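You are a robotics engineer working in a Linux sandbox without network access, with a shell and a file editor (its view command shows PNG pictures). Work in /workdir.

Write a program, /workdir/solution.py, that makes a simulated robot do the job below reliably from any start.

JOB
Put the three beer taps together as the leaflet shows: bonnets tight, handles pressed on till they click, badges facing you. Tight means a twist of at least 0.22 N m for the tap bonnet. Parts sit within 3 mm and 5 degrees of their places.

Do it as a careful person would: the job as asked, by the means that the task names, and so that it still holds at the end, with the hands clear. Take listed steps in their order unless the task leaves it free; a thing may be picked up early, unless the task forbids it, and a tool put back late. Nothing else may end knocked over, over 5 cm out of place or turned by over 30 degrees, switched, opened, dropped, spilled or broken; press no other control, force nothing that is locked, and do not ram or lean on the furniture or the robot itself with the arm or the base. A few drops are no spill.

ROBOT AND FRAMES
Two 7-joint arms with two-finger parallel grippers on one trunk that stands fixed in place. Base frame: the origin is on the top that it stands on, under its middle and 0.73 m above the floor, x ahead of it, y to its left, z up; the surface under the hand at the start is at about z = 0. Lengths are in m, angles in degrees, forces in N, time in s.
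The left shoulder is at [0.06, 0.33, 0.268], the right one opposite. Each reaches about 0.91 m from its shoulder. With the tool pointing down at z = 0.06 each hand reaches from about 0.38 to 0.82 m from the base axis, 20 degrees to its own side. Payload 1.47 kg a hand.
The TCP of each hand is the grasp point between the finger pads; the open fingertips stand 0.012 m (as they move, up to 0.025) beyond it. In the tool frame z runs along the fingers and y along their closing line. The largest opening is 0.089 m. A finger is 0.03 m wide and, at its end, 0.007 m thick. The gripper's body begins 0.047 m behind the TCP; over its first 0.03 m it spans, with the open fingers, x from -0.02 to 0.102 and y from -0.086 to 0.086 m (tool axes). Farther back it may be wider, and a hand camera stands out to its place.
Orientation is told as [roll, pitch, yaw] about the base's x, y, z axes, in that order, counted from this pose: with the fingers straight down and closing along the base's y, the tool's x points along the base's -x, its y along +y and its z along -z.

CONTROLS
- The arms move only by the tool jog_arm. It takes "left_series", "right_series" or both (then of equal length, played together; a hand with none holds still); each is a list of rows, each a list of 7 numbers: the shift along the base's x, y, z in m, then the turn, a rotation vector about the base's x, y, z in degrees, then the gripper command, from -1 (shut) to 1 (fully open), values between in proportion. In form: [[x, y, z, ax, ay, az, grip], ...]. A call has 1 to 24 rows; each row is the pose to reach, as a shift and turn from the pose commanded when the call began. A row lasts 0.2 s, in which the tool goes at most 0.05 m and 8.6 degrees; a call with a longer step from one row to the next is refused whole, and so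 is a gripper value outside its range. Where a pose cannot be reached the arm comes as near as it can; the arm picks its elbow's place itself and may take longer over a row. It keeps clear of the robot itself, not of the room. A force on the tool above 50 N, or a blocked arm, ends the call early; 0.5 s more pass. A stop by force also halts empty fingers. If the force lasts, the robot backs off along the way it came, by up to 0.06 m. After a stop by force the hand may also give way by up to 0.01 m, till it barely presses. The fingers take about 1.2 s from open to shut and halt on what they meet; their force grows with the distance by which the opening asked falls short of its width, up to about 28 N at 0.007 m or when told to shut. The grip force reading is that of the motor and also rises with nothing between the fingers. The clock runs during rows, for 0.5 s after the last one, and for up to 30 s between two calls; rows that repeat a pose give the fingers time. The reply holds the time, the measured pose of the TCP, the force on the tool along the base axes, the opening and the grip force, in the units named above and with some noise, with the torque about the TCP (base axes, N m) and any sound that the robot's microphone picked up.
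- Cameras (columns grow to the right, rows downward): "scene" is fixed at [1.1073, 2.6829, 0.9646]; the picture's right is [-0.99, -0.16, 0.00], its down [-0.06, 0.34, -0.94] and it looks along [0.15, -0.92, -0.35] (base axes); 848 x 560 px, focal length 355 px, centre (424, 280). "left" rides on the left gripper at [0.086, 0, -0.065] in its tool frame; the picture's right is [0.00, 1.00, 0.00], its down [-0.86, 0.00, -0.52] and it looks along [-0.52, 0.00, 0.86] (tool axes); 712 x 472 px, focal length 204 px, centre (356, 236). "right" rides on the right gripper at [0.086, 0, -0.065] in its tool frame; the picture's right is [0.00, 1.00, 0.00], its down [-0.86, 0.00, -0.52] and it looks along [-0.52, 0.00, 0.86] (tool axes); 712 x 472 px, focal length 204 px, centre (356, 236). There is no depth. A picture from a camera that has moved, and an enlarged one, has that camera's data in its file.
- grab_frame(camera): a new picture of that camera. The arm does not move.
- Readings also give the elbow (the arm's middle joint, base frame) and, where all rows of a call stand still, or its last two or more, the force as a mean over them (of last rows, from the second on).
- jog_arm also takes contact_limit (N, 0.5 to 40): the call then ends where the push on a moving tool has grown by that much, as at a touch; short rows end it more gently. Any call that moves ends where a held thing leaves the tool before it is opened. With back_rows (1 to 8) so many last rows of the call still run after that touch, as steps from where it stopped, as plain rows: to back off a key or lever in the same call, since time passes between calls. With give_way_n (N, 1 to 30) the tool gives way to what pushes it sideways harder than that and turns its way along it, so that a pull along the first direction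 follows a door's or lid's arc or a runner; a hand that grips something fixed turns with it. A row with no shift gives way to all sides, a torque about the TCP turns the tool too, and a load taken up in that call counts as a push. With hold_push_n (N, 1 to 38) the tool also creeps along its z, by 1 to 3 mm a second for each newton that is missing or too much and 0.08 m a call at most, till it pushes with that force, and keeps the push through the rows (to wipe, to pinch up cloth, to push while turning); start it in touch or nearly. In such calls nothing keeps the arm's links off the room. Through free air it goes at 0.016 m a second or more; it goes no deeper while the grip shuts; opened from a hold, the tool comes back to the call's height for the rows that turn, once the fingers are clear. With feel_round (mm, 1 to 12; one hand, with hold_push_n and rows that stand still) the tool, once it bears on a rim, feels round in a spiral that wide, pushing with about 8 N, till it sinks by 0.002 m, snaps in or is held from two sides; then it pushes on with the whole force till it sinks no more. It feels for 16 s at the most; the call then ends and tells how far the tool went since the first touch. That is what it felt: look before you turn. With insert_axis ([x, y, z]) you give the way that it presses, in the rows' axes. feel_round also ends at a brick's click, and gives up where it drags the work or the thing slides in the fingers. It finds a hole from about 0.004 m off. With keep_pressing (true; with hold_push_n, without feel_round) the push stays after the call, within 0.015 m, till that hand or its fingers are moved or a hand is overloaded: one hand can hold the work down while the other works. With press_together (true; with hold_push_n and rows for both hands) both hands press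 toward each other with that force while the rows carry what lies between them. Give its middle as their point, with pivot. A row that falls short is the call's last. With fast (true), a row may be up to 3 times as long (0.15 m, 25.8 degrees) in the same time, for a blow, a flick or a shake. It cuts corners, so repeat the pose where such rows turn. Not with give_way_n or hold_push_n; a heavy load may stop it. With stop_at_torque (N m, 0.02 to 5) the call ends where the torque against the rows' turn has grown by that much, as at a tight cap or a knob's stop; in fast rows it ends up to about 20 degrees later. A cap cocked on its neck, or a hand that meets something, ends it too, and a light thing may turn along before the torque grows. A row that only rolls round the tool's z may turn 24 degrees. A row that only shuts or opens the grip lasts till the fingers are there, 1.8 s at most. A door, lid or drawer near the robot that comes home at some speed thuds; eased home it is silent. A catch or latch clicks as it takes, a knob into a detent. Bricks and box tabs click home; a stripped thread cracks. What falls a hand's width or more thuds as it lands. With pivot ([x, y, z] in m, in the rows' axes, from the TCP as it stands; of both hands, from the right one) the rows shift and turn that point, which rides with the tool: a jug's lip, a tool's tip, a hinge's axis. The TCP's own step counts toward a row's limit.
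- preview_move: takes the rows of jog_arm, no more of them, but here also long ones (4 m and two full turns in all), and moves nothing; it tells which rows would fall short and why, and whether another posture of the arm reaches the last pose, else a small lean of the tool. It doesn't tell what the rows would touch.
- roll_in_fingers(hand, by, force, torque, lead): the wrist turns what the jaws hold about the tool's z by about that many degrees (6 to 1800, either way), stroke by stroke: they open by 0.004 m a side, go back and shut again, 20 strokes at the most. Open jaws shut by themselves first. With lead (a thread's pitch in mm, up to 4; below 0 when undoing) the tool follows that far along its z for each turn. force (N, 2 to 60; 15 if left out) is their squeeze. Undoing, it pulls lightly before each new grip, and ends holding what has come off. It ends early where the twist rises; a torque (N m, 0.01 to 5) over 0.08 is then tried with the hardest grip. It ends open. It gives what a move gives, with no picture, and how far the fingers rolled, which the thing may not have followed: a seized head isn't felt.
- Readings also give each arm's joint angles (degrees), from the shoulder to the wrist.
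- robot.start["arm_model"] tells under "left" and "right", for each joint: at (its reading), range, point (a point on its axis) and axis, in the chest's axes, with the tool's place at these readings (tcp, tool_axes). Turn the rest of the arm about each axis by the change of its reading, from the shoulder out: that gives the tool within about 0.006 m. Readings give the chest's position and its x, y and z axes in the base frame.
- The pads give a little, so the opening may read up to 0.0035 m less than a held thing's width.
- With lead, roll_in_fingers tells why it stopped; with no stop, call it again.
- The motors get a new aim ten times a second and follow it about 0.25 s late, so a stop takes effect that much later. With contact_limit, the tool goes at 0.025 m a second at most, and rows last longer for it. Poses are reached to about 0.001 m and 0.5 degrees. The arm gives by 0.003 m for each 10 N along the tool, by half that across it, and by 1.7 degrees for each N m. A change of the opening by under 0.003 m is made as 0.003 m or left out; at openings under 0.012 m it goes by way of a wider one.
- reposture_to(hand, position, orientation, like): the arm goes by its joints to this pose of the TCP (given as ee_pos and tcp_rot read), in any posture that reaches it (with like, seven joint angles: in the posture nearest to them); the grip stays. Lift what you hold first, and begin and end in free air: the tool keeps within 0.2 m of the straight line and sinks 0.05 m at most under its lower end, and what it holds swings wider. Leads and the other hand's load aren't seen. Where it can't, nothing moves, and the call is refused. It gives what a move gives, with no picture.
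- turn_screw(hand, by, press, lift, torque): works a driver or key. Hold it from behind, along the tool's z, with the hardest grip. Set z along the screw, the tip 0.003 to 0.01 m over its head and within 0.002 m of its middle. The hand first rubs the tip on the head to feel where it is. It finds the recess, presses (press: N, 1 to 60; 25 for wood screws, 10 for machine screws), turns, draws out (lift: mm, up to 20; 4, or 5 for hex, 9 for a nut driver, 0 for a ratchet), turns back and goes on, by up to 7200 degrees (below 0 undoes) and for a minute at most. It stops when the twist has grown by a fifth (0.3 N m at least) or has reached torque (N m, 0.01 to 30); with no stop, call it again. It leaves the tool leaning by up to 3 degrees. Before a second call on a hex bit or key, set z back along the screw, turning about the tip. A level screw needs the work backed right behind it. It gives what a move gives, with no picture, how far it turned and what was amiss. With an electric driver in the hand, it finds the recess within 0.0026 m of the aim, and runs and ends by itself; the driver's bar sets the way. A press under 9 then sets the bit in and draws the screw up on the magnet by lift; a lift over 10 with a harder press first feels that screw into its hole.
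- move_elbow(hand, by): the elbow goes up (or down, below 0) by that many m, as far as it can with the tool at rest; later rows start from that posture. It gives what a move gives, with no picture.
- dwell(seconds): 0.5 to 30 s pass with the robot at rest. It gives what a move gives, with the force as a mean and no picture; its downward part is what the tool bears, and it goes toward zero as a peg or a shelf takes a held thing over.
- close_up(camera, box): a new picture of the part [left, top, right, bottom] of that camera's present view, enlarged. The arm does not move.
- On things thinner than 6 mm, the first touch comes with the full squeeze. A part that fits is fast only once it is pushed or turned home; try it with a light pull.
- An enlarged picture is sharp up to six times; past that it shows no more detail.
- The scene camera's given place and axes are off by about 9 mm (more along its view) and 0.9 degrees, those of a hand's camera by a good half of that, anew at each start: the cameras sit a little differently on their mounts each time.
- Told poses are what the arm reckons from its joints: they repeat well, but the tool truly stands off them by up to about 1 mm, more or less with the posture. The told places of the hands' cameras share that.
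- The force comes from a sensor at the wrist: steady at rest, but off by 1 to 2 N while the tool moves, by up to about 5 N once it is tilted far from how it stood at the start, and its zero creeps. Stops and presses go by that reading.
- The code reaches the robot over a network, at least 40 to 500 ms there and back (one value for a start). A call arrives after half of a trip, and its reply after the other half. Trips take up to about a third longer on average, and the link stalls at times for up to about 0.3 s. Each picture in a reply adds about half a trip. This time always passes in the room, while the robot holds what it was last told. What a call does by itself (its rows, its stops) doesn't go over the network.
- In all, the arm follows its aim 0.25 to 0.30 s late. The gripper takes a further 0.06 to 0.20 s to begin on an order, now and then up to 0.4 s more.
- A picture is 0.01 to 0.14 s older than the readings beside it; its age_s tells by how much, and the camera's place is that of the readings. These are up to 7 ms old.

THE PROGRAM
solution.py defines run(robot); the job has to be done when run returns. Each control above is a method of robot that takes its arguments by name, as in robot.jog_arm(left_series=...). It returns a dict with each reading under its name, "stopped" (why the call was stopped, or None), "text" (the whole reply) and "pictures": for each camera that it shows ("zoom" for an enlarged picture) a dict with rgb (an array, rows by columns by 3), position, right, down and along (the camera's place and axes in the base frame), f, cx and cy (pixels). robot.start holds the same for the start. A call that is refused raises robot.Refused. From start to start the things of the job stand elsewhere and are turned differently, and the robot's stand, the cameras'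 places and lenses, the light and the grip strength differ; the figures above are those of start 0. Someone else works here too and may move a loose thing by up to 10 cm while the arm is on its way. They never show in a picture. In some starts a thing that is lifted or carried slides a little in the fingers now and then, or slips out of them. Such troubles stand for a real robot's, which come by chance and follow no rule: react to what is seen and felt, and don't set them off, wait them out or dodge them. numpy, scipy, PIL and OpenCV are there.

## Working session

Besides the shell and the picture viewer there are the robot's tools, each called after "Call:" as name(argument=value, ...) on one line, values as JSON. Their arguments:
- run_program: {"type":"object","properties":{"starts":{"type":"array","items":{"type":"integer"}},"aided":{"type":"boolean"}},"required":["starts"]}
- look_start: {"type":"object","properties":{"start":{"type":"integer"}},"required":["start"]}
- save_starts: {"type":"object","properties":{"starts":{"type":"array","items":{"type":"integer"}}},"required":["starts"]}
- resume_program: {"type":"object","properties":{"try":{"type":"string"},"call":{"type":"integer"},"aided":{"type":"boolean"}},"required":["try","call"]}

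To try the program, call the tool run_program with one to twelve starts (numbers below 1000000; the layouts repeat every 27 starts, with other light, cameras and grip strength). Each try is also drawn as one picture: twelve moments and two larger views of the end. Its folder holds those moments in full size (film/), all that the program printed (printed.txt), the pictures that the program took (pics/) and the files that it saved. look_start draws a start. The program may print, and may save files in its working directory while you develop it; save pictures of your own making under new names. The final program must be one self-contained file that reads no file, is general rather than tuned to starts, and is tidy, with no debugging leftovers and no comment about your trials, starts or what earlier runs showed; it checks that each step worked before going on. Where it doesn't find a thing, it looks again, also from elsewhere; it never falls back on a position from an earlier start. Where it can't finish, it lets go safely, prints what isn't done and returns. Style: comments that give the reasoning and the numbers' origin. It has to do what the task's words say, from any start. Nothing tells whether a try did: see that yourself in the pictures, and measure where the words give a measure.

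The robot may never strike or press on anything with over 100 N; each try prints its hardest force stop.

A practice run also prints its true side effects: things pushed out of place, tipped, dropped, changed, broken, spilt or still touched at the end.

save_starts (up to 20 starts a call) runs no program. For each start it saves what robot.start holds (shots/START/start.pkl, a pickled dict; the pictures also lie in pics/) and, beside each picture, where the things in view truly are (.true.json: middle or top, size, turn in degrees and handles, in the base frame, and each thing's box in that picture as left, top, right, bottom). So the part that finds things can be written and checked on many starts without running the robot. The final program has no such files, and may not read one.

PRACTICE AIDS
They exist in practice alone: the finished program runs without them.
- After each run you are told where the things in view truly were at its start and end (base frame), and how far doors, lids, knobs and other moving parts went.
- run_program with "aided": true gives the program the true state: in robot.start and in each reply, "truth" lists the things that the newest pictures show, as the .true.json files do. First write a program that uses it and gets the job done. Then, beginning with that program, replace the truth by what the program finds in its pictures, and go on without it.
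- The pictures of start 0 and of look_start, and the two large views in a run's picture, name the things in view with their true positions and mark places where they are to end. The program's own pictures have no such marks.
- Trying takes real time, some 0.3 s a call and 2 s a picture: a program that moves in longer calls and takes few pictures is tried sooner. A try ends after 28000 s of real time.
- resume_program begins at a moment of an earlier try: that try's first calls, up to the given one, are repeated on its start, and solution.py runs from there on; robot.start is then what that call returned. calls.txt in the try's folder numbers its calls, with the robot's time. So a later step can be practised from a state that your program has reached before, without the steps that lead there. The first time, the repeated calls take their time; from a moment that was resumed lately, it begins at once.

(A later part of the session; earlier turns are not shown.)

Call:
run_program(starts=[2,3,4,6,7,8,9,10,11,12,13,15], aided=true)

```text
start 2: the program ran to its end; ended at 1169 s after 808 calls; force stops 0; side effects: none; picture: runs/026_start2/film.png
truly, at the start (base frame, m): tap piston middle [0.211, 0.348, 0.047], turned 70.0 degrees; red seal middle [0.273, 0.326, 0.013], turned 70.0 degrees; brass collar middle [0.336, 0.854, 0.014], turned 98.0 degrees; teal badge middle [0.426, 0.74, 0.048], turned 88.0 degrees; tap piston middle [0.23, 0.4, 0.047], turned 70.0 degrees; red seal middle [0.291, 0.378, 0.013], turned 70.0 degrees; brass collar middle [0.328, 0.908, 0.014], turned 98.0 degrees; orange badge middle [0.42, 0.56, 0.048], turned 88.0 degrees; tap piston middle [0.248, 0.451, 0.047], turned 70.0 degrees; red seal middle [0.31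, 0.429, 0.013], turned 70.0 degrees; brass collar middle [0.32, 0.963, 0.014], turned 98.0 degrees; purple badge middle [0.423, 0.65, 0.048], turned 88.0 degrees; tap bonnet middle [0.329, 0.3, 0.019], turned 70.0 degrees; teal tap handle middle [0.263, 0.899, 0.049], turned 98.0 degrees; tap bonnet middle [0.35, 0.357, 0.019], turned 70.0 degrees; orange tap handle middle [0.255, 0.953, 0.049], turned 98.0 degrees
truly, at the end (base frame, m): tap piston middle [0.26, 0.73, 0.114], turned 78.0 degrees; red seal middle [0.26, 0.73, 0.11], turned 85.0 degrees; brass collar middle [0.26, 0.73, 0.124], turned 66.0 degrees; teal badge middle [0.19, 0.55, 0.14], turned 90.0 degrees; tap piston middle [0.261, 0.64, 0.114], turned 48.0 degrees; red seal middle [0.261, 0.64, 0.109], turned 74.0 degrees; brass collar middle [0.261, 0.64, 0.124], turned 64.0 degrees; orange badge middle [0.19, 0.639, 0.14], turned 90.0 degrees; tap piston middle [0.26, 0.55, 0.114], turned 52.0 degrees; red seal middle [0.26, 0.55, 0.11], turned 78.0 degrees; brass collar middle [0.261, 0.55, 0.124], turned 46.0 degrees; purple badge middle [0.19, 0.73, 0.14], turned 90.0 degrees; tap bonnet middle [0.26, 0.73, 0.108], turned 110.0 degrees; teal tap handle middle [0.26, 0.551, 0.172], turned 43.0 degrees; tap bonnet middle [0.26, 0.64, 0.107], turned 31.0 degrees; orange tap handle middle [0.261, 0.641, 0.172], turned 41.0 degrees
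of 16.7 [ 0.1 -0.7  1.1] stopped in row 2 (left hand): the force on the tool changed 
   press [0.2 0.3 0. ] [-0.6 -2.6  6.6] False None
   press [0.1 0.2 0. ] [-0.5 -4.2 12.2] False None
   press [0.2 0.  0. ] [-1.3 -4.4 17.3] False None
   press [ 0.4 -0.3 -0.1] [-1.7 -2.9 18.2] False None
   press [ 0.4 -0.4 -0.1] [-0.5 -4.3 21.8] False None
seated at [0.33 0.36 2.22]
check badge [-0.5  -0.36  1.29] 0.60
===== badge right 1132.7
located badge purple [423.51 649.84   8.16] moved [-0.49  0.45  0.25] 0.61
last look badge [-0.2   0.17  0.  ] 0.76
grip badge yaw -92 lean 0 [-0.11  0.06  0.37] 0.008 28.1 [-1.  -0.1  0.4] elbow [0.15, 0.4088, 0.5408] [-41.6, 13.5, 0.3, 124.0, 0.0, 42.3, 47.2]
held badge shift [ 1.31 -0.76 -0.83] [0.   0.69 0.  ] 0.65 0.008
     truth-minus-belief [-1.19 -0.29 -0.66] tilt 0
down badge depth 15.6 of 16.7 [-0.1 -0.4  3.1] None
   press [0.1 0.3 0. ] [-0.9 -1.9  8.6] False None
seated at [-0.2   0.13  1.15]
check badge [-0.65  0.45  1.38] 0.62
real time 1420

start 3: the program ran to its end; ended at 1189 s after 831 calls; force stops 0; side effects: none; picture: runs/026_start3/film.png
truly, at the start (base frame, m): tap piston middle [0.232, 0.248, 0.047], turned 121.0 degrees; red seal middle [0.288, 0.281, 0.013], turned 121.0 degrees; brass collar middle [0.319, 0.866, 0.014], turned 100.0 degrees; teal badge middle [0.418, 0.7, 0.048], turned 80.0 degrees; tap piston middle [0.204, 0.295, 0.047], turned 121.0 degrees; red seal middle [0.259, 0.329, 0.013], turned 121.0 degrees; brass collar middle [0.31, 0.921, 0.014], turned 100.0 degrees; orange badge middle [0.389, 0.523, 0.048], turned 80.0 degrees; tap piston middle [0.175, 0.343, 0.047], turned 121.0 degrees; red seal middle [0.231, 0.376, 0.013], turned 121.0 degrees;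 brass collar middle [0.301, 0.975, 0.014], turned 100.0 degrees; purple badge middle [0.404, 0.612, 0.048], turned 80.0 degrees; tap bonnet middle [0.344, 0.309, 0.019], turned 121.0 degrees; teal tap handle middle [0.245, 0.91, 0.049], turned 100.0 degrees; tap bonnet middle [0.313, 0.36, 0.019], turned 121.0 degrees; orange tap handle middle [0.236, 0.964, 0.049], turned 100.0 degrees
truly, at the end (base frame, m): tap piston middle [0.26, 0.55, 0.114], turned 162.0 degrees; red seal middle [0.26, 0.55, 0.11], turned 148.0 degrees; brass collar middle [0.26, 0.73, 0.124], turned 72.0 degrees; teal badge middle [0.19, 0.55, 0.14], turned 91.0 degrees; tap piston middle [0.26, 0.64, 0.114], turned 150.0 degrees; red seal middle [0.26, 0.64, 0.11], turned 135.0 degrees; brass collar middle [0.261, 0.64, 0.124], turned 63.0 degrees; orange badge middle [0.19, 0.64, 0.14], turned 90.0 degrees; tap piston middle [0.26, 0.73, 0.114], turned 130.0 degrees; red seal middle [0.26, 0.73, 0.11], turned 120.0 degrees; brass collar middle [0.26, 0.55, 0.124], turned 45.0 degrees; purple badge middle [0.19, 0.731, 0.14], turned 90.0 degrees; tap bonnet middle [0.26, 0.55, 0.107], turned 148.0 degrees; teal tap handle middle [0.26, 0.55, 0.172], turned 43.0 degrees; tap bonnet middle [0.26, 0.64, 0.107], turned 146.0 degrees; orange tap handle middle [0.26, 0.64, 0.172], turned 40.0 degrees
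elbow [0.089, 0.3452, 0.5641] [-35.5, -3.9, 5.0, 145.8, 0.5, 37.8, 49.7]
held badge shift [ 0.77  0.22 -1.14] [-0.    0.38 -0.  ] 0.63 0.008
     truth-minus-belief [ 0.02 -0.5  -1.5 ] tilt 1
down badge depth 15.9 of 17.0 [ 0.  -0.2  2.2] None
   press [0.2 0.4 0. ] [-1.  -2.4  8.8] False None
seated at [0.31 0.38 1.1 ]
check badge [-0.24  0.18  1.47] 0.64
===== badge right 1146.1
located badge purple [403.19 612.6    9.66] moved [-0.36 -0.26 -0.55] 0.66
last look badge [-0.2  -0.09  0.  ] 0.57
grip badge yaw -99 lean 0 [-0.19  0.2   0.17] 0.008 27.6 [0.1 0.7 0.2] elbow [0.1302, 0.3831, 0.5522] [-33.5, 7.1, -6.1, 132.6, 1.6, 40.5, 39.9]
held badge shift [ 4.66 -0.17 -3.58] [ 0.    2.52 -0.  ] 0.64 0.008
     truth-minus-belief [ 0.11 -0.13 -1.96] tilt 0
down badge depth 15.9 of 17.0 [ 0.1 -0.4  0.6] stopped in row 2 (left hand): the force on the tool changed 
   press [0.1 0.2 0. ] [-0.7 -2.7  5.9] False None
seated at [0.66 0.61 1.07]
check badge [0.19 0.53 1.08] 0.66
real time 1456

start 4: the program ran to its end; ended at 1169 s after 828 calls; force stops 0; side effects: none; picture: runs/026_start4/film.png
truly, at the start (base frame, m): tap piston middle [0.231, 0.307, 0.047], turned 70.0 degrees; red seal middle [0.292, 0.285, 0.013], turned 70.0 degrees; teal badge middle [0.371, 0.702, 0.048], turned 82.0 degrees; tap piston middle [0.249, 0.359, 0.047], turned 70.0 degrees; red seal middle [0.31, 0.337, 0.013], turned 70.0 degrees; brass collar middle [0.391, 0.903, 0.014], turned 96.0 degrees; orange badge middle [0.348, 0.523, 0.048], turned 82.0 degrees; tap piston middle [0.267, 0.411, 0.047], turned 70.0 degrees; red seal middle [0.329, 0.389, 0.013], turned 70.0 degrees; purple badge middle [0.36, 0.612, 0.048], turned 82.0 degrees; tap bonnet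 middle [0.348, 0.259, 0.019], turned 70.0 degrees; teal tap handle middle [0.325, 0.896, 0.049], turned 96.0 degrees; tap bonnet middle [0.369, 0.316, 0.019], turned 70.0 degrees; orange tap handle middle [0.319, 0.95, 0.049], turned 96.0 degrees; tap bonnet middle [0.389, 0.373, 0.019], turned 70.0 degrees; purple tap handle middle [0.331, 0.841, 0.049], turned 96.0 degrees
truly, at the end (base frame, m): tap piston middle [0.26, 0.73, 0.114], turned 94.0 degrees; red seal middle [0.26, 0.731, 0.11], turned 97.0 degrees; brass collar middle [0.26, 0.731, 0.124], turned 70.0 degrees; teal badge middle [0.19, 0.551, 0.14], turned 90.0 degrees; tap piston middle [0.26, 0.64, 0.114], turned -82.0 degrees; red seal middle [0.259, 0.639, 0.11], turned -114.0 degrees; brass collar middle [0.26, 0.64, 0.124], turned 67.0 degrees; orange badge middle [0.19, 0.641, 0.14], turned 90.0 degrees; tap piston middle [0.26, 0.551, 0.113], turned 65.0 degrees; red seal middle [0.261, 0.551, 0.11], turned 88.0 degrees; brass collar middle [0.26, 0.551, 0.124], turned 48.0 degrees; purple badge middle [0.19, 0.73, 0.14], turned 90.0 degrees; tap bonnet middle [0.26, 0.73, 0.107], turned 96.0 degrees; teal tap handle middle [0.26, 0.551, 0.172], turned 31.0 degrees; tap bonnet middle [0.26, 0.64, 0.108], turned 48.0 degrees; orange tap handle middle [0.26, 0.64, 0.172], turned 44.0 degrees
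1, 0.3339, 0.566] [-29.4, -10.0, -4.6, 152.7, -1.4, 37.2, 50.0]
held badge shift [ 1.43 -0.66 -1.31] [0.   0.81 0.  ] 0.72 0.0079
     truth-minus-belief [ 0.1   0.71 -1.11] tilt 0
down badge depth 16.8 of 17.0 [ 0.  -0.1  0.9] None
   press [0.2 0.2 0. ] [-1.1 -2.5  6.7] False None
seated at [-0.09  0.    0.18]
check badge [-0.12  0.45  1.17] 0.63
===== badge right 1124.8
located badge purple [359.16 612.54   9.23] moved [-0.34  0.18 -0.57] 0.56
last look badge [-0.29 -0.22  0.  ] 0.44
grip badge yaw -97 lean 0 [ 0.14 -0.34 -0.21] 0.0079 27.9 [ 0.8 -0.5 -0.5] elbow [0.1049, 0.3719, 0.5589] [-43.7, 1.8, 0.3, 139.4, -0.4, 39.0, 39.9]
held badge shift [ 3.27 -0.25 -2.01] [0.   1.74 0.  ] 0.70 0.0079
     truth-minus-belief [ 0.71 -1.08 -1.33] tilt 0
down badge depth 15.8 of 16.9 [-0.1  0.4  1.2] stopped in row 2 (left hand): the force on the tool changed 
   press [0.1 0.3 0. ] [-0.6 -1.5  6.4] False None
seated at [-0.04  1.05  1.04]
check badge [-0.43 -0.31  1.35] 0.64
real time 1485

start 6: the program ran to its end; ended at 1315 s after 932 calls; force stops 0; side effects: none; picture: runs/026_start6/film.png
truly, at the start (base frame, m): tap piston middle [0.237, 0.284, 0.047], turned 105.0 degrees; red seal middle [0.299, 0.302, 0.013], turned 105.0 degrees; brass collar middle [0.358, 0.823, 0.014], turned 74.0 degrees; teal badge middle [0.368, 0.727, 0.048], turned 97.0 degrees; tap piston middle [0.222, 0.337, 0.047], turned 105.0 degrees; red seal middle [0.285, 0.355, 0.013], turned 105.0 degrees; brass collar middle [0.373, 0.876, 0.014], turned 74.0 degrees; orange badge middle [0.388, 0.548, 0.048], turned 97.0 degrees; tap piston middle [0.207, 0.39, 0.047], turned 105.0 degrees; red seal middle [0.27, 0.408, 0.013], turned 105.0 degrees; purple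 badge middle [0.378, 0.638, 0.048], turned 97.0 degrees; tap bonnet middle [0.36, 0.313, 0.019], turned 105.0 degrees; teal tap handle middle [0.309, 0.894, 0.049], turned 74.0 degrees; tap bonnet middle [0.344, 0.371, 0.019], turned 105.0 degrees; orange tap handle middle [0.324, 0.947, 0.049], turned 74.0 degrees; tap bonnet middle [0.328, 0.429, 0.019], turned 105.0 degrees
truly, at the end (base frame, m): tap piston middle [0.26, 0.55, 0.114], turned 137.0 degrees; red seal middle [0.26, 0.55, 0.11], turned 126.0 degrees; brass collar middle [0.261, 0.73, 0.124], turned 90.0 degrees; teal badge middle [0.19, 0.551, 0.14], turned 90.0 degrees; red seal middle [0.26, 0.64, 0.11], turned 127.0 degrees; brass collar middle [0.261, 0.64, 0.124], turned 15.0 degrees; orange badge middle [0.19, 0.64, 0.14], turned 90.0 degrees; red seal middle [0.261, 0.73, 0.11], turned 100.0 degrees; brass collar middle [0.261, 0.549, 0.124], turned 46.0 degrees; purple badge middle [0.19, 0.73, 0.14], turned 90.0 degrees; tap bonnet middle [0.26, 0.55, 0.107], turned 140.0 degrees; teal tap handle middle [0.261, 0.55, 0.172], turned 24.0 degrees; tap bonnet middle [0.26, 0.64, 0.107], turned 140.0 degrees; orange tap handle middle [0.26, 0.641, 0.172], turned 23.0 degrees; tap bonnet middle [0.26, 0.73, 0.107], turned 102.0 degrees; purple tap handle middle [0.26, 0.73, 0.172], turned 24.0 degrees
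38.2, 62.6]
held badge shift [ 3.66 -0.13 -3.65] [0.   1.98 0.  ] 0.77 0.0081
     truth-minus-belief [ 0.12 -1.13  0.14] tilt 0
down badge depth 15.2 of 16.5 [ 0.  -0.2  2. ] None
   press [0.2 0.4 0. ] [-1.2 -2.3  8.9] False None
seated at [ 0.48 -0.28  1.26]
check badge [-0.12  0.34  1.14] 0.63
===== badge right 1263.8
located badge purple [377.83 637.95   7.12] moved [-1.33  8.36  2.06] 0.62
stock [('badge', 'purple', 377, 638, 7)]
located badge purple [377.81 637.73   6.98] moved [ 0.28 -0.54 -0.74] 0.68
last look badge [-0.14  0.1   0.  ] 0.76
grip badge yaw -83 lean 0 [-0.01  0.17  0.24] 0.0081 27.5 [0.8 0.  0.2] elbow [0.1209, 0.393, 0.553] [-47.6, 7.0, 3.5, 133.3, -0.7, 39.6, 53.0]
held badge shift [ 3.73 -0.23 -4.74] [ 0.    2.02 -0.  ] 0.76 0.0081
     truth-minus-belief [ 0.26 -0.77  1.32] tilt 1
down badge depth 16.5 of 16.9 [0.3 0.3 0.8] None
   press [0.2 0.3 0. ] [-0.6 -1.6  6.1] False None
seated at [0.48 0.17 0.31]
check badge [-0.17  0.8   0.85] 0.79
real time 1629

start 7: the program ran to its end; ended at 492 s after 384 calls; force stops 0; side effects: none; picture: runs/026_start7/film.png
truly, at the start (base frame, m): tap piston middle [0.206, 0.297, 0.047], turned 87.0 degrees; red seal middle [0.271, 0.294, 0.013], turned 87.0 degrees; brass collar middle [0.415, 0.868, 0.014], turned 94.0 degrees; teal badge middle [0.365, 0.716, 0.048], turned 92.0 degrees; tap piston middle [0.209, 0.352, 0.047], turned 87.0 degrees; red seal middle [0.274, 0.349, 0.013], turned 87.0 degrees; brass collar middle [0.411, 0.922, 0.014], turned 94.0 degrees; orange badge middle [0.371, 0.536, 0.048], turned 92.0 degrees; tap piston middle [0.212, 0.407, 0.047], turned 87.0 degrees; red seal middle [0.277, 0.404, 0.013], turned 87.0 degrees; purple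 badge middle [0.368, 0.626, 0.048], turned 92.0 degrees; tap bonnet middle [0.333, 0.286, 0.019], turned 87.0 degrees; teal tap handle middle [0.345, 0.918, 0.049], turned 94.0 degrees; tap bonnet middle [0.336, 0.346, 0.019], turned 87.0 degrees; orange tap handle middle [0.341, 0.972, 0.049], turned 94.0 degrees; tap bonnet middle [0.339, 0.406, 0.019], turned 87.0 degrees
truly, at the end (base frame, m): tap piston middle [0.26, 0.73, 0.114], turned 115.0 degrees; red seal middle [0.261, 0.73, 0.11], turned 111.0 degrees; brass collar middle [0.415, 0.868, 0.014], turned 94.0 degrees; teal badge middle [0.365, 0.716, 0.048], turned 92.0 degrees; tap piston middle [0.26, 0.64, 0.114], turned 94.0 degrees; red seal middle [0.261, 0.64, 0.11], turned 98.0 degrees; brass collar middle [0.411, 0.922, 0.014], turned 94.0 degrees; orange badge middle [0.371, 0.536, 0.048], turned 92.0 degrees; tap piston middle [0.26, 0.55, 0.114], turned 76.0 degrees; brass collar middle [0.406, 0.977, 0.014], turned 94.0 degrees; purple badge middle [0.368, 0.626, 0.048], turned 92.0 degrees; tap bonnet middle [0.249, 0.455, 0.011], turned 176.0 degrees; teal tap handle middle [0.345, 0.918, 0.049], turned 94.0 degrees; tap bonnet middle [0.336, 0.346, 0.019], turned 87.0 degrees; orange tap handle middle [0.341, 0.972, 0.049], turned 94.0 degrees; tap bonnet middle [0.26, 0.55, 0.108], turned 45.0 degrees
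] 0.74
last look bonnet [0.09 0.28 0.  ] 0.86
grip bonnet yaw -234 lean 0 [ 0.05 -0.22 -0.18] 0.0357 27.6 [0.2 0.3 0.3] elbow [0.052, 0.3219, 0.5651] [1.7, -11.5, 8.7, 168.0, 4.2, 23.4, -47.8]
   HEARD ['heard: thud']
TROUBLE bonnet middle the arm did not get to its goal (stopped in row 9 (left hand): the held thing left the tool; the commanded pose is now the measured one) 0.0, 1.0]]
heard: thud
stopped in row 9 (left hand): the held thing left the tool; the commanded pose is now the measured one 0.0
     truth tap bonnet [0.249, 0.455, 0.011] tilt 180 yaw 176.0
     truth tap bonnet [0.336, 0.346, 0.019] tilt 0 yaw 87.0
     truth tap bonnet [0.26, 0.55, 0.108] tilt 0 yaw 45.0
DROPPED at [0.28 0.52 0.19]
     truth tap bonnet [0.249, 0.455, 0.011] tilt 180 yaw 176.0
     truth tap bonnet [0.336, 0.346, 0.019] tilt 0 yaw 87.0
Stopped: the arm did not get to its goal (stopped in row 9 (left hand): the held thing left the tool; the commanded pose is now the measured one)
real time 697

start 8: the program ran to its end; ended at 1294 s after 827 calls; force stops 0; side effects: none; picture: runs/026_start8/film.png
truly, at the start (base frame, m): tap piston middle [0.184, 0.347, 0.047], turned 62.0 degrees; red seal middle [0.241, 0.316, 0.013], turned 62.0 degrees; brass collar middle [0.382, 0.858, 0.014], turned 96.0 degrees; teal badge middle [0.37, 0.732, 0.048], turned 88.0 degrees; tap piston middle [0.209, 0.395, 0.047], turned 62.0 degrees; red seal middle [0.267, 0.365, 0.013], turned 62.0 degrees; brass collar middle [0.377, 0.913, 0.014], turned 96.0 degrees; orange badge middle [0.363, 0.552, 0.048], turned 88.0 degrees; tap piston middle [0.235, 0.444, 0.047], turned 62.0 degrees; red seal middle [0.293, 0.413, 0.013], turned 62.0 degrees; purple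 badge middle [0.367, 0.642, 0.048], turned 88.0 degrees; tap bonnet middle [0.293, 0.282, 0.019], turned 62.0 degrees; teal tap handle middle [0.311, 0.906, 0.049], turned 96.0 degrees; tap bonnet middle [0.322, 0.336, 0.019], turned 62.0 degrees; orange tap handle middle [0.305, 0.961, 0.049], turned 96.0 degrees; tap bonnet middle [0.35, 0.389, 0.019], turned 62.0 degrees
truly, at the end (base frame, m): tap piston middle [0.26, 0.73, 0.114], turned 70.0 degrees; red seal middle [0.26, 0.731, 0.11], turned 81.0 degrees; brass collar middle [0.26, 0.73, 0.124], turned 68.0 degrees; teal badge middle [0.19, 0.551, 0.14], turned 90.0 degrees; tap piston middle [0.26, 0.64, 0.114], turned 40.0 degrees; red seal middle [0.26, 0.641, 0.11], turned 82.0 degrees; brass collar middle [0.26, 0.641, 0.124], turned 64.0 degrees; orange badge middle [0.19, 0.64, 0.14], turned 90.0 degrees; tap piston middle [0.26, 0.551, 0.113], turned 44.0 degrees; red seal middle [0.261, 0.551, 0.11], turned 72.0 degrees; brass collar middle [0.261, 0.551, 0.124], turned 47.0 degrees; purple badge middle [0.19, 0.73, 0.14], turned 90.0 degrees; tap bonnet middle [0.26, 0.73, 0.107], turned 102.0 degrees; teal tap handle middle [0.261, 0.551, 0.172], turned 45.0 degrees; tap bonnet middle [0.26, 0.64, 0.107], turned 33.0 degrees; orange tap handle middle [0.26, 0.641, 0.172], turned 42.0 degrees
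 [0.0811, 0.3509, 0.564] [-25.2, -4.6, -11.1, 146.7, -1.7, 38.1, 52.2]
held badge shift [ 1.54  0.52 -1.52] [-0.    0.76 -0.  ] 0.67 0.008
     truth-minus-belief [ 0.67 -0.23 -0.16] tilt 0
down badge depth 16.5 of 17.2 [ 0.  -0.2  2.8] None
   press [ 0.2  0.5 -0.1] [-1.1 -2.1  8.6] False None
seated at [0.19 0.24 0.6 ]
check badge [-0.01  0.1   0.22] 0.56
===== badge right 1248.5
located badge purple [365.95 642.02   8.72] moved [ 0.02  0.06 -0.55] 0.62
last look badge [0.12 0.07 0.  ] 0.61
grip badge yaw -92 lean 0 [-0.15  0.08 -0.2 ] 0.008 28.2 [-0.5 -0.1 -0.4] elbow [0.1189, 0.3869, 0.554] [-41.8, 5.8, -3.7, 134.6, 0.3, 39.4, 42.1]
held badge shift [ 1.12  0.26 -0.51] [-0.    0.58 -0.  ] 0.70 0.008
     truth-minus-belief [ 0.43  0.25 -0.62] tilt 1
down badge depth 15.9 of 17.0 [0.2 0.1 0.7] stopped in row 2 (left hand): the force on the tool changed 
   press [0.1 0.4 0. ] [-0.6 -1.8  6.1] False None
seated at [0.33 0.77 1.18]
check badge [-0.06 -0.22  0.36] 0.65
real time 1557

start 9: the program ran to its end; ended at 1307 s after 828 calls; force stops 0; side effects: none; picture: runs/026_start9/film.png
truly, at the start (base frame, m): tap piston middle [0.187, 0.347, 0.047], turned 62.0 degrees; red seal middle [0.245, 0.317, 0.013], turned 62.0 degrees; brass collar middle [0.282, 0.847, 0.014], turned 72.0 degrees; teal badge middle [0.399, 0.761, 0.048], turned 90.0 degrees; tap piston middle [0.212, 0.396, 0.047], turned 62.0 degrees; red seal middle [0.27, 0.366, 0.013], turned 62.0 degrees; brass collar middle [0.299, 0.9, 0.014], turned 72.0 degrees; orange badge middle [0.399, 0.581, 0.048], turned 90.0 degrees; tap piston middle [0.238, 0.445, 0.047], turned 62.0 degrees; red seal middle [0.296, 0.415, 0.013], turned 62.0 degrees; brass collar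 middle [0.317, 0.952, 0.014], turned 72.0 degrees; purple badge middle [0.399, 0.671, 0.048], turned 90.0 degrees; tap bonnet middle [0.297, 0.284, 0.019], turned 62.0 degrees; teal tap handle middle [0.237, 0.921, 0.049], turned 72.0 degrees; tap bonnet middle [0.325, 0.337, 0.019], turned 62.0 degrees; orange tap handle middle [0.254, 0.973, 0.049], turned 72.0 degrees
truly, at the end (base frame, m): tap piston middle [0.26, 0.73, 0.114], turned 70.0 degrees; red seal middle [0.261, 0.73, 0.11], turned 80.0 degrees; brass collar middle [0.261, 0.73, 0.124], turned 65.0 degrees; teal badge middle [0.19, 0.55, 0.14], turned 90.0 degrees; tap piston middle [0.26, 0.64, 0.114], turned 53.0 degrees; red seal middle [0.261, 0.641, 0.11], turned 81.0 degrees; brass collar middle [0.261, 0.64, 0.124], turned 64.0 degrees; orange badge middle [0.192, 0.64, 0.14], turned 90.0 degrees; tap piston middle [0.26, 0.551, 0.114], turned 44.0 degrees; red seal middle [0.26, 0.55, 0.11], turned 75.0 degrees; brass collar middle [0.26, 0.551, 0.124], turned 48.0 degrees; purple badge middle [0.19, 0.73, 0.14], turned 90.0 degrees; tap bonnet middle [0.26, 0.73, 0.108], turned 89.0 degrees; teal tap handle middle [0.26, 0.551, 0.172], turned 13.0 degrees; tap bonnet middle [0.26, 0.64, 0.107], turned 49.0 degrees; orange tap handle middle [0.26, 0.64, 0.172], turned 13.0 degrees
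-minus-belief [ 0.27 -0.61  0.98] tilt 0
down badge depth 16.8 of 16.2 [-0.1  0.1 -0.7] None
   press [ 0.3  0.5 -0.8] [-0.8 -1.1  4.1] False None
seated at [-0.18  0.16 -1.34]
check badge [2.27 0.1  0.66] 0.44
===== badge right 1256.6
located badge purple [398.74 671.34   8.59] moved [ 0.08 -0.07 -0.13] 0.68
last look badge [0.06 0.22 0.  ] 0.79
grip badge yaw -90 lean 0 [ 0.46 -1.04 -0.06] 0.008 27.6 [-1.   0.6  0.3] elbow [0.141, 0.4141, 0.5418] [-46.9, 12.8, 1.8, 124.8, -0.8, 42.4, 46.0]
held badge shift [-0.95 -0.37  1.33] [-0.   -0.54  0.  ] 0.70 0.008
     truth-minus-belief [ 0.25 -0.75 -1.09] tilt 0
down badge depth 14.9 of 16.4 [0.1 0.1 2.9] None
   press [0.1 0.1 0. ] [-0.5 -2.3  9. ] False None
   press [0.2 0.2 0. ] [-0.8 -3.5 13.9] False None
   press [0.2 0.3 0. ] [-0.9 -3.2 18.5] False None
   press [0.1 0.2 0. ] [-0.3 -1.7 19.4] False None
   press [0.2 0.4 0. ] [-0.4 -2.4 20.9] False None
seated at [0.2  0.74 1.51]
check badge [-0.37 -0.06  0.2 ] 0.65
real time 1565

start 10: the program ran to its end; ended at 1038 s after 816 calls; force stops 0; side effects: none; picture: runs/026_start10/film.png
truly, at the start (base frame, m): tap piston middle [0.279, 0.3, 0.047], turned 86.0 degrees; red seal middle [0.344, 0.295, 0.013], turned 86.0 degrees; brass collar middle [0.261, 0.852, 0.014], turned 73.0 degrees; teal badge middle [0.355, 0.675, 0.048], turned 102.0 degrees; tap piston middle [0.283, 0.355, 0.047], turned 86.0 degrees; red seal middle [0.348, 0.35, 0.013], turned 86.0 degrees; brass collar middle [0.277, 0.904, 0.014], turned 73.0 degrees; orange badge middle [0.392, 0.498, 0.048], turned 102.0 degrees; tap piston middle [0.287, 0.409, 0.047], turned 86.0 degrees; red seal middle [0.352, 0.405, 0.013], turned 86.0 degrees; brass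 collar middle [0.293, 0.957, 0.014], turned 73.0 degrees; purple badge middle [0.373, 0.587, 0.048], turned 102.0 degrees; tap bonnet middle [0.405, 0.285, 0.019], turned 86.0 degrees; teal tap handle middle [0.214, 0.924, 0.049], turned 73.0 degrees; tap bonnet middle [0.41, 0.345, 0.019], turned 86.0 degrees; orange tap handle middle [0.23, 0.976, 0.049], turned 73.0 degrees
truly, at the end (base frame, m): tap piston middle [0.26, 0.729, 0.114], turned 108.0 degrees; red seal middle [0.26, 0.73, 0.11], turned 108.0 degrees; brass collar middle [0.26, 0.73, 0.124], turned 64.0 degrees; teal badge middle [0.19, 0.55, 0.14], turned 90.0 degrees; tap piston middle [0.26, 0.64, 0.114], turned 95.0 degrees; red seal middle [0.26, 0.641, 0.11], turned 96.0 degrees; brass collar middle [0.26, 0.64, 0.124], turned 64.0 degrees; orange badge middle [0.19, 0.64, 0.14], turned 91.0 degrees; tap piston middle [0.26, 0.551, 0.114], turned 81.0 degrees; red seal middle [0.261, 0.551, 0.11], turned 87.0 degrees; brass collar middle [0.261, 0.55, 0.124], turned 48.0 degrees; purple badge middle [0.191, 0.73, 0.14], turned 90.0 degrees; tap bonnet middle [0.26, 0.73, 0.108], turned 114.0 degrees; teal tap handle middle [0.261, 0.551, 0.172], turned 9.0 degrees; tap bonnet middle [0.26, 0.64, 0.107], turned 146.0 degrees; orange tap handle middle [0.26, 0.641, 0.172], turned 13.0 degrees
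-0.47 -0.07 -5.33] tilt 0
down badge depth 12.1 of 17.0 [-0.3  0.2  0.9] stopped in row 2 (left hand): the force on the tool changed 
   press [ 0.2  0.3 -0.1] [-0.9 -1.9  6.4] False None
   press [ 0.3  0.3 -0.1] [-1.9 -2.9 12.1] False None
   press [ 0.   0.3 -0.1] [-1.5 -3.7 17.1] False None
   press [-0.1  0.3 -0.1] [-0.9 -3.1 20.1] False None
seated at [-0.36  1.03  4.83]
check badge [-0.42  0.42  1.24] 0.66
===== badge right 998.4
located badge purple [373.52 586.35   8.92] moved [ 0.37 -0.08 -0.94] 0.46
last look badge [-0.13 -0.15  0.  ] 0.56
grip badge yaw -78 lean 0 [ 0.08 -0.25  0.11] 0.008 27.0 [ 0.3  0.  -0.3] elbow [0.103, 0.3648, 0.561] [-32.7, 0.5, -6.5, 141.0, -0.1, 38.5, 62.9]
held badge shift [ 0.96  0.37 -0.74] [ 0.   0.5 -0. ] 0.81 0.008
     truth-minus-belief [-0.21  0.54 -0.32] tilt 0
down badge depth 16.4 of 17.1 [-0.5 -0.2  0.5] None
   press [0.2 0.4 0. ] [-1.  -1.7  5.5] False None
seated at [0.26 0.56 0.66]
check badge [0.56 0.41 0.51] 0.77
real time 1303

start 11: the program ran to its end; ended at 809 s after 454 calls; force stops 0; side effects: none; picture: runs/026_start11/film.png
truly, at the start (base frame, m): tap piston middle [0.263, 0.28, 0.047], turned 109.0 degrees; red seal middle [0.325, 0.302, 0.013], turned 109.0 degrees; brass collar middle [0.325, 0.824, 0.014], turned 90.0 degrees; teal badge middle [0.396, 0.729, 0.048], turned 81.0 degrees; tap piston middle [0.245, 0.332, 0.047], turned 109.0 degrees; red seal middle [0.307, 0.354, 0.013], turned 109.0 degrees; brass collar middle [0.325, 0.879, 0.014], turned 90.0 degrees; orange badge middle [0.369, 0.551, 0.048], turned 81.0 degrees; tap piston middle [0.228, 0.385, 0.047], turned 109.0 degrees; red seal middle [0.289, 0.406, 0.013], turned 109.0 degrees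; brass collar middle [0.325, 0.934, 0.014], turned 90.0 degrees; purple badge middle [0.382, 0.64, 0.048], turned 81.0 degrees; tap bonnet middle [0.385, 0.316, 0.019], turned 109.0 degrees; teal tap handle middle [0.259, 0.879, 0.049], turned 90.0 degrees; tap bonnet middle [0.366, 0.374, 0.019], turned 109.0 degrees; orange tap handle middle [0.259, 0.934, 0.049], turned 90.0 degrees
truly, at the end (base frame, m): 
25] 0.78
===== bonnet right 780.8
located bonnet None [345.94 431.38   9.07] moved [0.44 0.58 0.49] 0.95
last look bonnet [ 0.04 -0.08  0.  ] 0.94
grip bonnet yaw -175 lean 0 [ 0.16  0.02 -0.21] 0.035 27.6 [-0.5  0.4  0.3] elbow [0.0818, 0.325, 0.5651] [-37.1, -6.8, 18.8, 162.8, 5.3, 23.7, -18.8]
TROUBLE bonnet right the arm did not get to its goal (stopped in row 4 (left hand): the held thing left the tool; the commanded pose is now the measured one) 0.0, 1.0]]
stopped in row 4 (left hand): the held thing left the tool; the commanded pose is now the measured one 0.0
     truth tap bonnet [0.26, 0.55, 0.108] tilt 0 yaw 144.0
     truth tap bonnet [0.26, 0.64, 0.108] tilt 0 yaw 133.0
DROPPED at [0.32 0.53 0.13]
     truth tap bonnet [0.26, 0.55, 0.108] tilt 0 yaw 144.0
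     truth tap bonnet [0.26, 0.64, 0.108] tilt 0 yaw 133.0
Stopped: the arm did not get to its goal (stopped in row 4 (left hand): the held thing left the tool; the commanded pose is now the measured one)
real time 1020

start 12: the program ran to its end; ended at 1141 s after 799 calls; force stops 0; side effects: none; picture: runs/026_start12/film.png
truly, at the start (base frame, m): tap piston middle [0.285, 0.331, 0.047], turned 101.0 degrees; red seal middle [0.349, 0.344, 0.013], turned 101.0 degrees; brass collar middle [0.348, 0.821, 0.014], turned 85.0 degrees; teal badge middle [0.352, 0.726, 0.048], turned 107.0 degrees; tap piston middle [0.275, 0.385, 0.047], turned 101.0 degrees; red seal middle [0.338, 0.397, 0.013], turned 101.0 degrees; brass collar middle [0.353, 0.876, 0.014], turned 85.0 degrees; orange badge middle [0.403, 0.554, 0.048], turned 107.0 degrees; tap piston middle [0.264, 0.439, 0.047], turned 101.0 degrees; red seal middle [0.328, 0.451, 0.013], turned 101.0 degrees; brass collar middle [0.357, 0.93, 0.014], turned 85.0 degrees; purple badge middle [0.377, 0.64, 0.048], turned 107.0 degrees; tap bonnet middle [0.411, 0.35, 0.019], turned 101.0 degrees; teal tap handle middle [0.287, 0.881, 0.049], turned 85.0 degrees; tap bonnet middle [0.399, 0.41, 0.019], turned 101.0 degrees; orange tap handle middle [0.292, 0.936, 0.049], turned 85.0 degrees
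truly, at the end (base frame, m): tap piston middle [0.26, 0.64, 0.114], turned 116.0 degrees; red seal middle [0.26, 0.64, 0.11], turned 128.0 degrees; brass collar middle [0.261, 0.73, 0.124], turned 55.0 degrees; teal badge middle [0.188, 0.55, 0.14], turned 90.0 degrees; tap piston middle [0.261, 0.73, 0.114], turned 102.0 degrees; red seal middle [0.261, 0.731, 0.11], turned 103.0 degrees; brass collar middle [0.26, 0.641, 0.124], turned 69.0 degrees; orange badge middle [0.19, 0.64, 0.14], turned 90.0 degrees; tap piston middle [0.26, 0.55, 0.114], turned 88.0 degrees; red seal middle [0.26, 0.55, 0.11], turned 91.0 degrees; brass collar middle [0.26, 0.55, 0.124], turned 51.0 degrees; purple badge middle [0.191, 0.73, 0.14], turned 90.0 degrees; tap bonnet middle [0.26, 0.64, 0.107], turned 136.0 degrees; teal tap handle middle [0.261, 0.55, 0.172], turned 33.0 degrees; tap bonnet middle [0.26, 0.73, 0.107], turned 104.0 degrees; orange tap handle middle [0.26, 0.641, 0.172], turned 31.0 degrees
-74 lean 0 [ 0.62 -0.1   0.15] 0.0079 27.9 [-0.1  0.4  0.5] elbow [0.1091, 0.3618, 0.5601] [-40.0, 1.2, 7.1, 140.1, -1.1, 38.7, 74.4]
held badge shift [ 2.54  0.31 -1.61] [0.   1.37 0.  ] 0.70 0.0079
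     truth-minus-belief [ 0.1  -1.23 -0.77] tilt 1
down badge depth 15.7 of 16.9 [ 0.  -0.4  1.9] None
   press [0.3 0.5 0. ] [-0.9 -1.5  8.1] False None
seated at [0.56 1.02 1.15]
check badge [ 0.03 -0.23  0.74] 0.73
===== badge right 1099.9
located badge purple [377.42 639.54   8.6 ] moved [ 0.22 -0.18 -0.44] 0.68
last look badge [-0.08  0.14  0.  ] 0.79
grip badge yaw -73 lean 0 [0.58 0.16 0.33] 0.0079 27.9 [0.6 0.3 0.6] elbow [0.1188, 0.394, 0.553] [-52.7, 6.9, 8.4, 133.1, -1.4, 40.1, 63.4]
held badge shift [ 1.69 -0.25 -0.84] [-0.    0.91 -0.  ] 0.75 0.0079
     truth-minus-belief [-0.5   0.57  0.  ] tilt 0
down badge depth 16.6 of 17.1 [-0.2 -0.5  1.6] None
   press [0.  0.1 0. ] [-0.9 -2.6  6.6] False None
seated at [0.27 0.31 0.41]
check badge [0.67 0.06 1.  ] 0.67
real time 1411

start 13: the program ran to its end; ended at 1029 s after 808 calls; force stops 0; side effects: none; picture: runs/026_start13/film.png
truly, at the start (base frame, m): tap piston middle [0.222, 0.276, 0.047], turned 92.0 degrees; red seal middle [0.287, 0.278, 0.013], turned 92.0 degrees; teal badge middle [0.404, 0.683, 0.048], turned 69.0 degrees; tap piston middle [0.22, 0.331, 0.047], turned 92.0 degrees; red seal middle [0.285, 0.333, 0.013], turned 92.0 degrees; brass collar middle [0.336, 0.894, 0.014], turned 102.0 degrees; orange badge middle [0.341, 0.515, 0.048], turned 69.0 degrees; tap piston middle [0.218, 0.386, 0.047], turned 92.0 degrees; red seal middle [0.283, 0.388, 0.013], turned 92.0 degrees; brass collar middle [0.325, 0.948, 0.014], turned 102.0 degrees; purple badge middle [0.373, 0.599, 0.048], turned 69.0 degrees; tap bonnet middle [0.349, 0.274, 0.019], turned 92.0 degrees; teal tap handle middle [0.272, 0.881, 0.049], turned 102.0 degrees; tap bonnet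 middle [0.347, 0.335, 0.019], turned 92.0 degrees; orange tap handle middle [0.261, 0.934, 0.049], turned 102.0 degrees; tap bonnet middle [0.345, 0.395, 0.019], turned 92.0 degrees
truly, at the end (base frame, m): tap piston middle [0.26, 0.55, 0.114], turned 126.0 degrees; red seal middle [0.261, 0.55, 0.11], turned 134.0 degrees; brass collar middle [0.261, 0.73, 0.124], turned 71.0 degrees; teal badge middle [0.19, 0.551, 0.14], turned 90.0 degrees; tap piston middle [0.26, 0.73, 0.114], turned 106.0 degrees; red seal middle [0.261, 0.731, 0.11], turned 105.0 degrees; brass collar middle [0.261, 0.64, 0.124], turned 68.0 degrees; orange badge middle [0.191, 0.641, 0.14], turned 90.0 degrees; tap piston middle [0.26, 0.64, 0.114], turned 87.0 degrees; red seal middle [0.261, 0.64, 0.11], turned 92.0 degrees; brass collar middle [0.261, 0.55, 0.124], turned 49.0 degrees; purple badge middle [0.19, 0.729, 0.14], turned 90.0 degrees; tap bonnet middle [0.26, 0.55, 0.107], turned 169.0 degrees; teal tap handle middle [0.261, 0.55, 0.172], turned 33.0 degrees; tap bonnet middle [0.26, 0.73, 0.108], turned 114.0 degrees; orange tap handle middle [0.261, 0.641, 0.172], turned 45.0 degrees
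-111 lean 0 [-0.37  0.28 -0.01] 0.008 27.3 [-0.4  0.6 -0.4] elbow [0.0562, 0.318, 0.565] [-40.0, -12.1, 6.9, 154.7, 2.4, 37.3, 34.3]
held badge shift [ 5.58  0.12 -5.01] [-0.    3.04  0.  ] 0.71 0.008
     truth-minus-belief [-0.05  0.85 -0.44] tilt 1
down badge depth 16.1 of 16.7 [-0.1  0.   0.1] None
   press [0.2 0.3 0. ] [-0.8 -1.9  6.2] False None
seated at [0.49 0.61 0.65]
check badge [0.83 0.79 0.83] 0.65
===== badge right 991.1
located badge purple [372.93 598.3    9.1 ] moved [ 0.32 -0.09 -0.48] 0.49
last look badge [-0.14  0.28  0.  ] 0.65
grip badge yaw -111 lean 0 [-0.13 -0.3   0.53] 0.008 27.9 [0.2 0.6 1.4] elbow [0.1071, 0.3701, 0.559] [-37.8, 1.8, -2.9, 139.5, 0.1, 38.6, 28.6]
held badge shift [ 1.88  0.04 -4.14] [-0.    1.02 -0.  ] 0.66 0.008
     truth-minus-belief [-0.6  -0.75 -0.2 ] tilt 0
down badge depth 16.2 of 16.8 [0.4 1.2 1.5] None
   press [0.2 0.2 0. ] [-0.4 -1.5  6.9] False None
seated at [0.65 0.5  0.56]
check badge [ 0.66 -0.61  0.89] 0.65
real time 1287

start 15: the program ran to its end; ended at 415 s after 301 calls; force stops 0; side effects: none; picture: runs/026_start15/film.png
truly, at the start (base frame, m): tap piston middle [0.171, 0.327, 0.047], turned 87.0 degrees; red seal middle [0.236, 0.323, 0.013], turned 87.0 degrees; brass collar middle [0.277, 0.859, 0.014], turned 100.0 degrees; teal badge middle [0.373, 0.805, 0.048], turned 94.0 degrees; tap piston middle [0.174, 0.382, 0.047], turned 87.0 degrees; red seal middle [0.239, 0.378, 0.013], turned 87.0 degrees; brass collar middle [0.267, 0.913, 0.014], turned 100.0 degrees; orange badge middle [0.387, 0.625, 0.048], turned 94.0 degrees; tap piston middle [0.177, 0.437, 0.047], turned 87.0 degrees; red seal middle [0.242, 0.433, 0.013], turned 87.0 degrees; brass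 collar middle [0.257, 0.967, 0.014], turned 100.0 degrees; purple badge middle [0.38, 0.715, 0.048], turned 94.0 degrees; tap bonnet middle [0.297, 0.315, 0.019], turned 87.0 degrees; teal tap handle middle [0.202, 0.901, 0.049], turned 100.0 degrees; tap bonnet middle [0.301, 0.375, 0.019], turned 87.0 degrees; orange tap handle middle [0.192, 0.955, 0.049], turned 100.0 degrees
truly, at the end (base frame, m): tap piston middle [0.261, 0.73, 0.114], turned 104.0 degrees; red seal middle [0.261, 0.731, 0.11], turned 104.0 degrees; brass collar middle [0.277, 0.859, 0.014], turned 100.0 degrees; teal badge middle [0.373, 0.805, 0.048], turned 94.0 degrees; tap piston middle [0.26, 0.64, 0.114], turned 77.0 degrees; red seal middle [0.261, 0.641, 0.11], turned 87.0 degrees; orange badge middle [0.387, 0.625, 0.048], turned 94.0 degrees; tap piston middle [0.26, 0.549, 0.114], turned 61.0 degrees; red seal middle [0.26, 0.55, 0.11], turned 75.0 degrees; purple badge middle [0.38, 0.715, 0.048], turned 94.0 degrees; tap bonnet middle [0.297, 0.315, 0.019], turned 87.0 degrees; teal tap handle middle [0.202, 0.901, 0.049], turned 100.0 degrees; tap bonnet middle [0.301, 0.375, 0.019], turned 87.0 degrees; orange tap handle middle [0.192, 0.955, 0.049], turned 100.0 degrees; tap bonnet middle [0.29, 0.452, 0.019], turned 90.0 degrees; purple tap handle middle [0.212, 0.847, 0.049], turned 100.0 degrees
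bonnet [ 0.03 -0.07  0.  ] 0.98
grip bonnet yaw -127 lean 0 [-0.01  0.15  0.51] 0.0361 27.8 [0.5 0.5 0.2] elbow [0.048, 0.314, 0.565] [-30.5, -13.5, 8.5, 170.2, 5.0, 23.3, 26.5]
TROUBLE bonnet left the arm did not get to its goal (stopped in row 5 (left hand): the held thing left the tool; the commanded pose is now the measured one) 0.0, 1.0]]
stopped in row 5 (left hand): the held thing left the tool; the commanded pose is now the measured one 0.0
     truth tap bonnet [0.297, 0.315, 0.019] tilt 0 yaw 87.0
     truth tap bonnet [0.301, 0.375, 0.019] tilt 0 yaw 87.0
     truth tap bonnet [0.29, 0.452, 0.019] tilt 0 yaw 90.0
DROPPED at [0.28 0.47 0.14]
     truth tap bonnet [0.297, 0.315, 0.019] tilt 0 yaw 87.0
     truth tap bonnet [0.301, 0.375, 0.019] tilt 0 yaw 87.0
     truth tap bonnet [0.29, 0.452, 0.019] tilt 0 yaw 90.0
Stopped: the arm did not get to its goal (stopped in row 5 (left hand): the held thing left the tool; the commanded pose is now the measured one)
real time 594
```

```bash
cd /workdir; for d in runs/026_*; do echo "#### $d $(grep -c '^check' $d/printed.txt)"; grep -n "TROUBLE\|FELT\|DROPPED\|ELBOW\|Stopped\|  truth [a-z]\|Error\|^colours None\|clicked False" $d/printed.txt | cut -c1-200 | head -14; done
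```

```text
#### runs/026_start10 15
125:   ELBOW [-0.143, 0.2919, 0.4829] [0.2406, 0.4811, 0.2256] [-15.4, -53.3, -19.5, 156.2, -16.0, 76.0, -22.8]
#### runs/026_start11 5
57:FELT depth 12.5 [ 0.99  2.38 17.49] 001, 1.0]] None
151:TROUBLE bonnet right the arm did not get to its goal (stopped in row 4 (left hand): the held thing left the tool; the commanded pose is now the measured one) 0.0, 1.0]]
153:     truth tap bonnet [0.26, 0.55, 0.108] tilt 0 yaw 144.0
154:     truth tap bonnet [0.26, 0.64, 0.108] tilt 0 yaw 133.0
155:DROPPED at [0.32 0.53 0.13]
156:     truth tap bonnet [0.26, 0.55, 0.108] tilt 0 yaw 144.0
157:     truth tap bonnet [0.26, 0.64, 0.108] tilt 0 yaw 133.0
158:Stopped: the arm did not get to its goal (stopped in row 4 (left hand): the held thing left the tool; the commanded pose is now the measured one)
#### runs/026_start12 15
#### runs/026_start13 15
128:   ELBOW [-0.1271, 0.264, 0.4899] [0.2407, 0.4803, 0.224] [-22.9, -51.6, -13.6, 156.8, -11.0, 74.4, -28.1]
#### runs/026_start15 3
15:FELT depth 29.4 [ 0.04 -0.87  0.56] 0.0, 1.0]]
116:TROUBLE bonnet left the arm did not get to its goal (stopped in row 5 (left hand): the held thing left the tool; the commanded pose is now the measured one) 0.0, 1.0]]
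118:     truth tap bonnet [0.297, 0.315, 0.019] tilt 0 yaw 87.0
119:     truth tap bonnet [0.301, 0.375, 0.019] tilt 0 yaw 87.0
120:     truth tap bonnet [0.29, 0.452, 0.019] tilt 0 yaw 90.0
121:DROPPED at [0.28 0.47 0.14]
122:     truth tap bonnet [0.297, 0.315, 0.019] tilt 0 yaw 87.0
123:     truth tap bonnet [0.301, 0.375, 0.019] tilt 0 yaw 87.0
124:     truth tap bonnet [0.29, 0.452, 0.019] tilt 0 yaw 90.0
125:Stopped: the arm did not get to its goal (stopped in row 5 (left hand): the held thing left the tool; the commanded pose is now the measured one)
#### runs/026_start2 15
#### runs/026_start3 15
9:   ELBOW [-0.1309, 0.3232, 0.4961] [0.2379, 0.2451, 0.1568] [4.1, -49.2, 23.1, 164.2, 14.1, 72.8, -27.3]
#### runs/026_start4 15
#### runs/026_start6 15
56:FELT depth 8.7 [-0.44 -2.61 21.23] 1, -0.0001, 1.0]] None
69:TROUBLE piston right the arm did not get to its goal (None) 0]] 0.0297
70:     truth tap piston [0.26, 0.55, 0.114] tilt 0 yaw 135.0
71:     truth tap piston [0.261, 0.64, 0.115] tilt 0 yaw 117.0
72:     truth tap piston [0.26, 0.729, 0.114] tilt 1 yaw 101.0
81:TROUBLE piston right no piston was found 0]] 0.0297
82:     truth tap piston [0.26, 0.55, 0.114] tilt 0 yaw 135.0
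83:     truth tap piston [0.261, 0.64, 0.115] tilt 0 yaw 117.0
84:     truth tap piston [0.26, 0.729, 0.114] tilt 1 yaw 101.0
93:TROUBLE piston right no piston was found 0]] 0.0297
94:     truth tap piston [0.26, 0.55, 0.114] tilt 0 yaw 135.0
95:     truth tap piston [0.261, 0.64, 0.115] tilt 0 yaw 117.0
96:     truth tap piston [0.26, 0.729, 0.114] tilt 1 yaw 101.0
151:   ELBOW [-0.136, 0.2799, 0.486] [0.2403, 0.4818, 0.2222] [-18.6, -52.5, -17.4, 156.8, -14.2, 74.7, -25.6]
#### runs/026_start7 4
125:   ELBOW [-0.1361, 0.2792, 0.4861] [0.2404, 0.48, 0.2238] [-18.7, -52.6, -16.8, 156.7, -13.8, 75.0, -25.1]
133:TROUBLE bonnet middle the arm did not get to its goal (stopped in row 9 (left hand): the held thing left the tool; the commanded pose is now the measured one) 0.0, 1.0]]
136:     truth tap bonnet [0.249, 0.455, 0.011] tilt 180 yaw 176.0
137:     truth tap bonnet [0.336, 0.346, 0.019] tilt 0 yaw 87.0
138:     truth tap bonnet [0.26, 0.55, 0.108] tilt 0 yaw 45.0
139:DROPPED at [0.28 0.52 0.19]
140:     truth tap bonnet [0.249, 0.455, 0.011] tilt 180 yaw 176.0
141:     truth tap bonnet [0.336, 0.346, 0.019] tilt 0 yaw 87.0
142:Stopped: the arm did not get to its goal (stopped in row 9 (left hand): the held thing left the tool; the commanded pose is now the measured one)
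#### runs/026_start8 15
142:   ELBOW [-0.128, 0.264, 0.4891] [0.2394, 0.4803, 0.2227] [-22.9, -51.9, -13.8, 157.0, -11.2, 74.3, -28.3]
#### runs/026_start9 15
```

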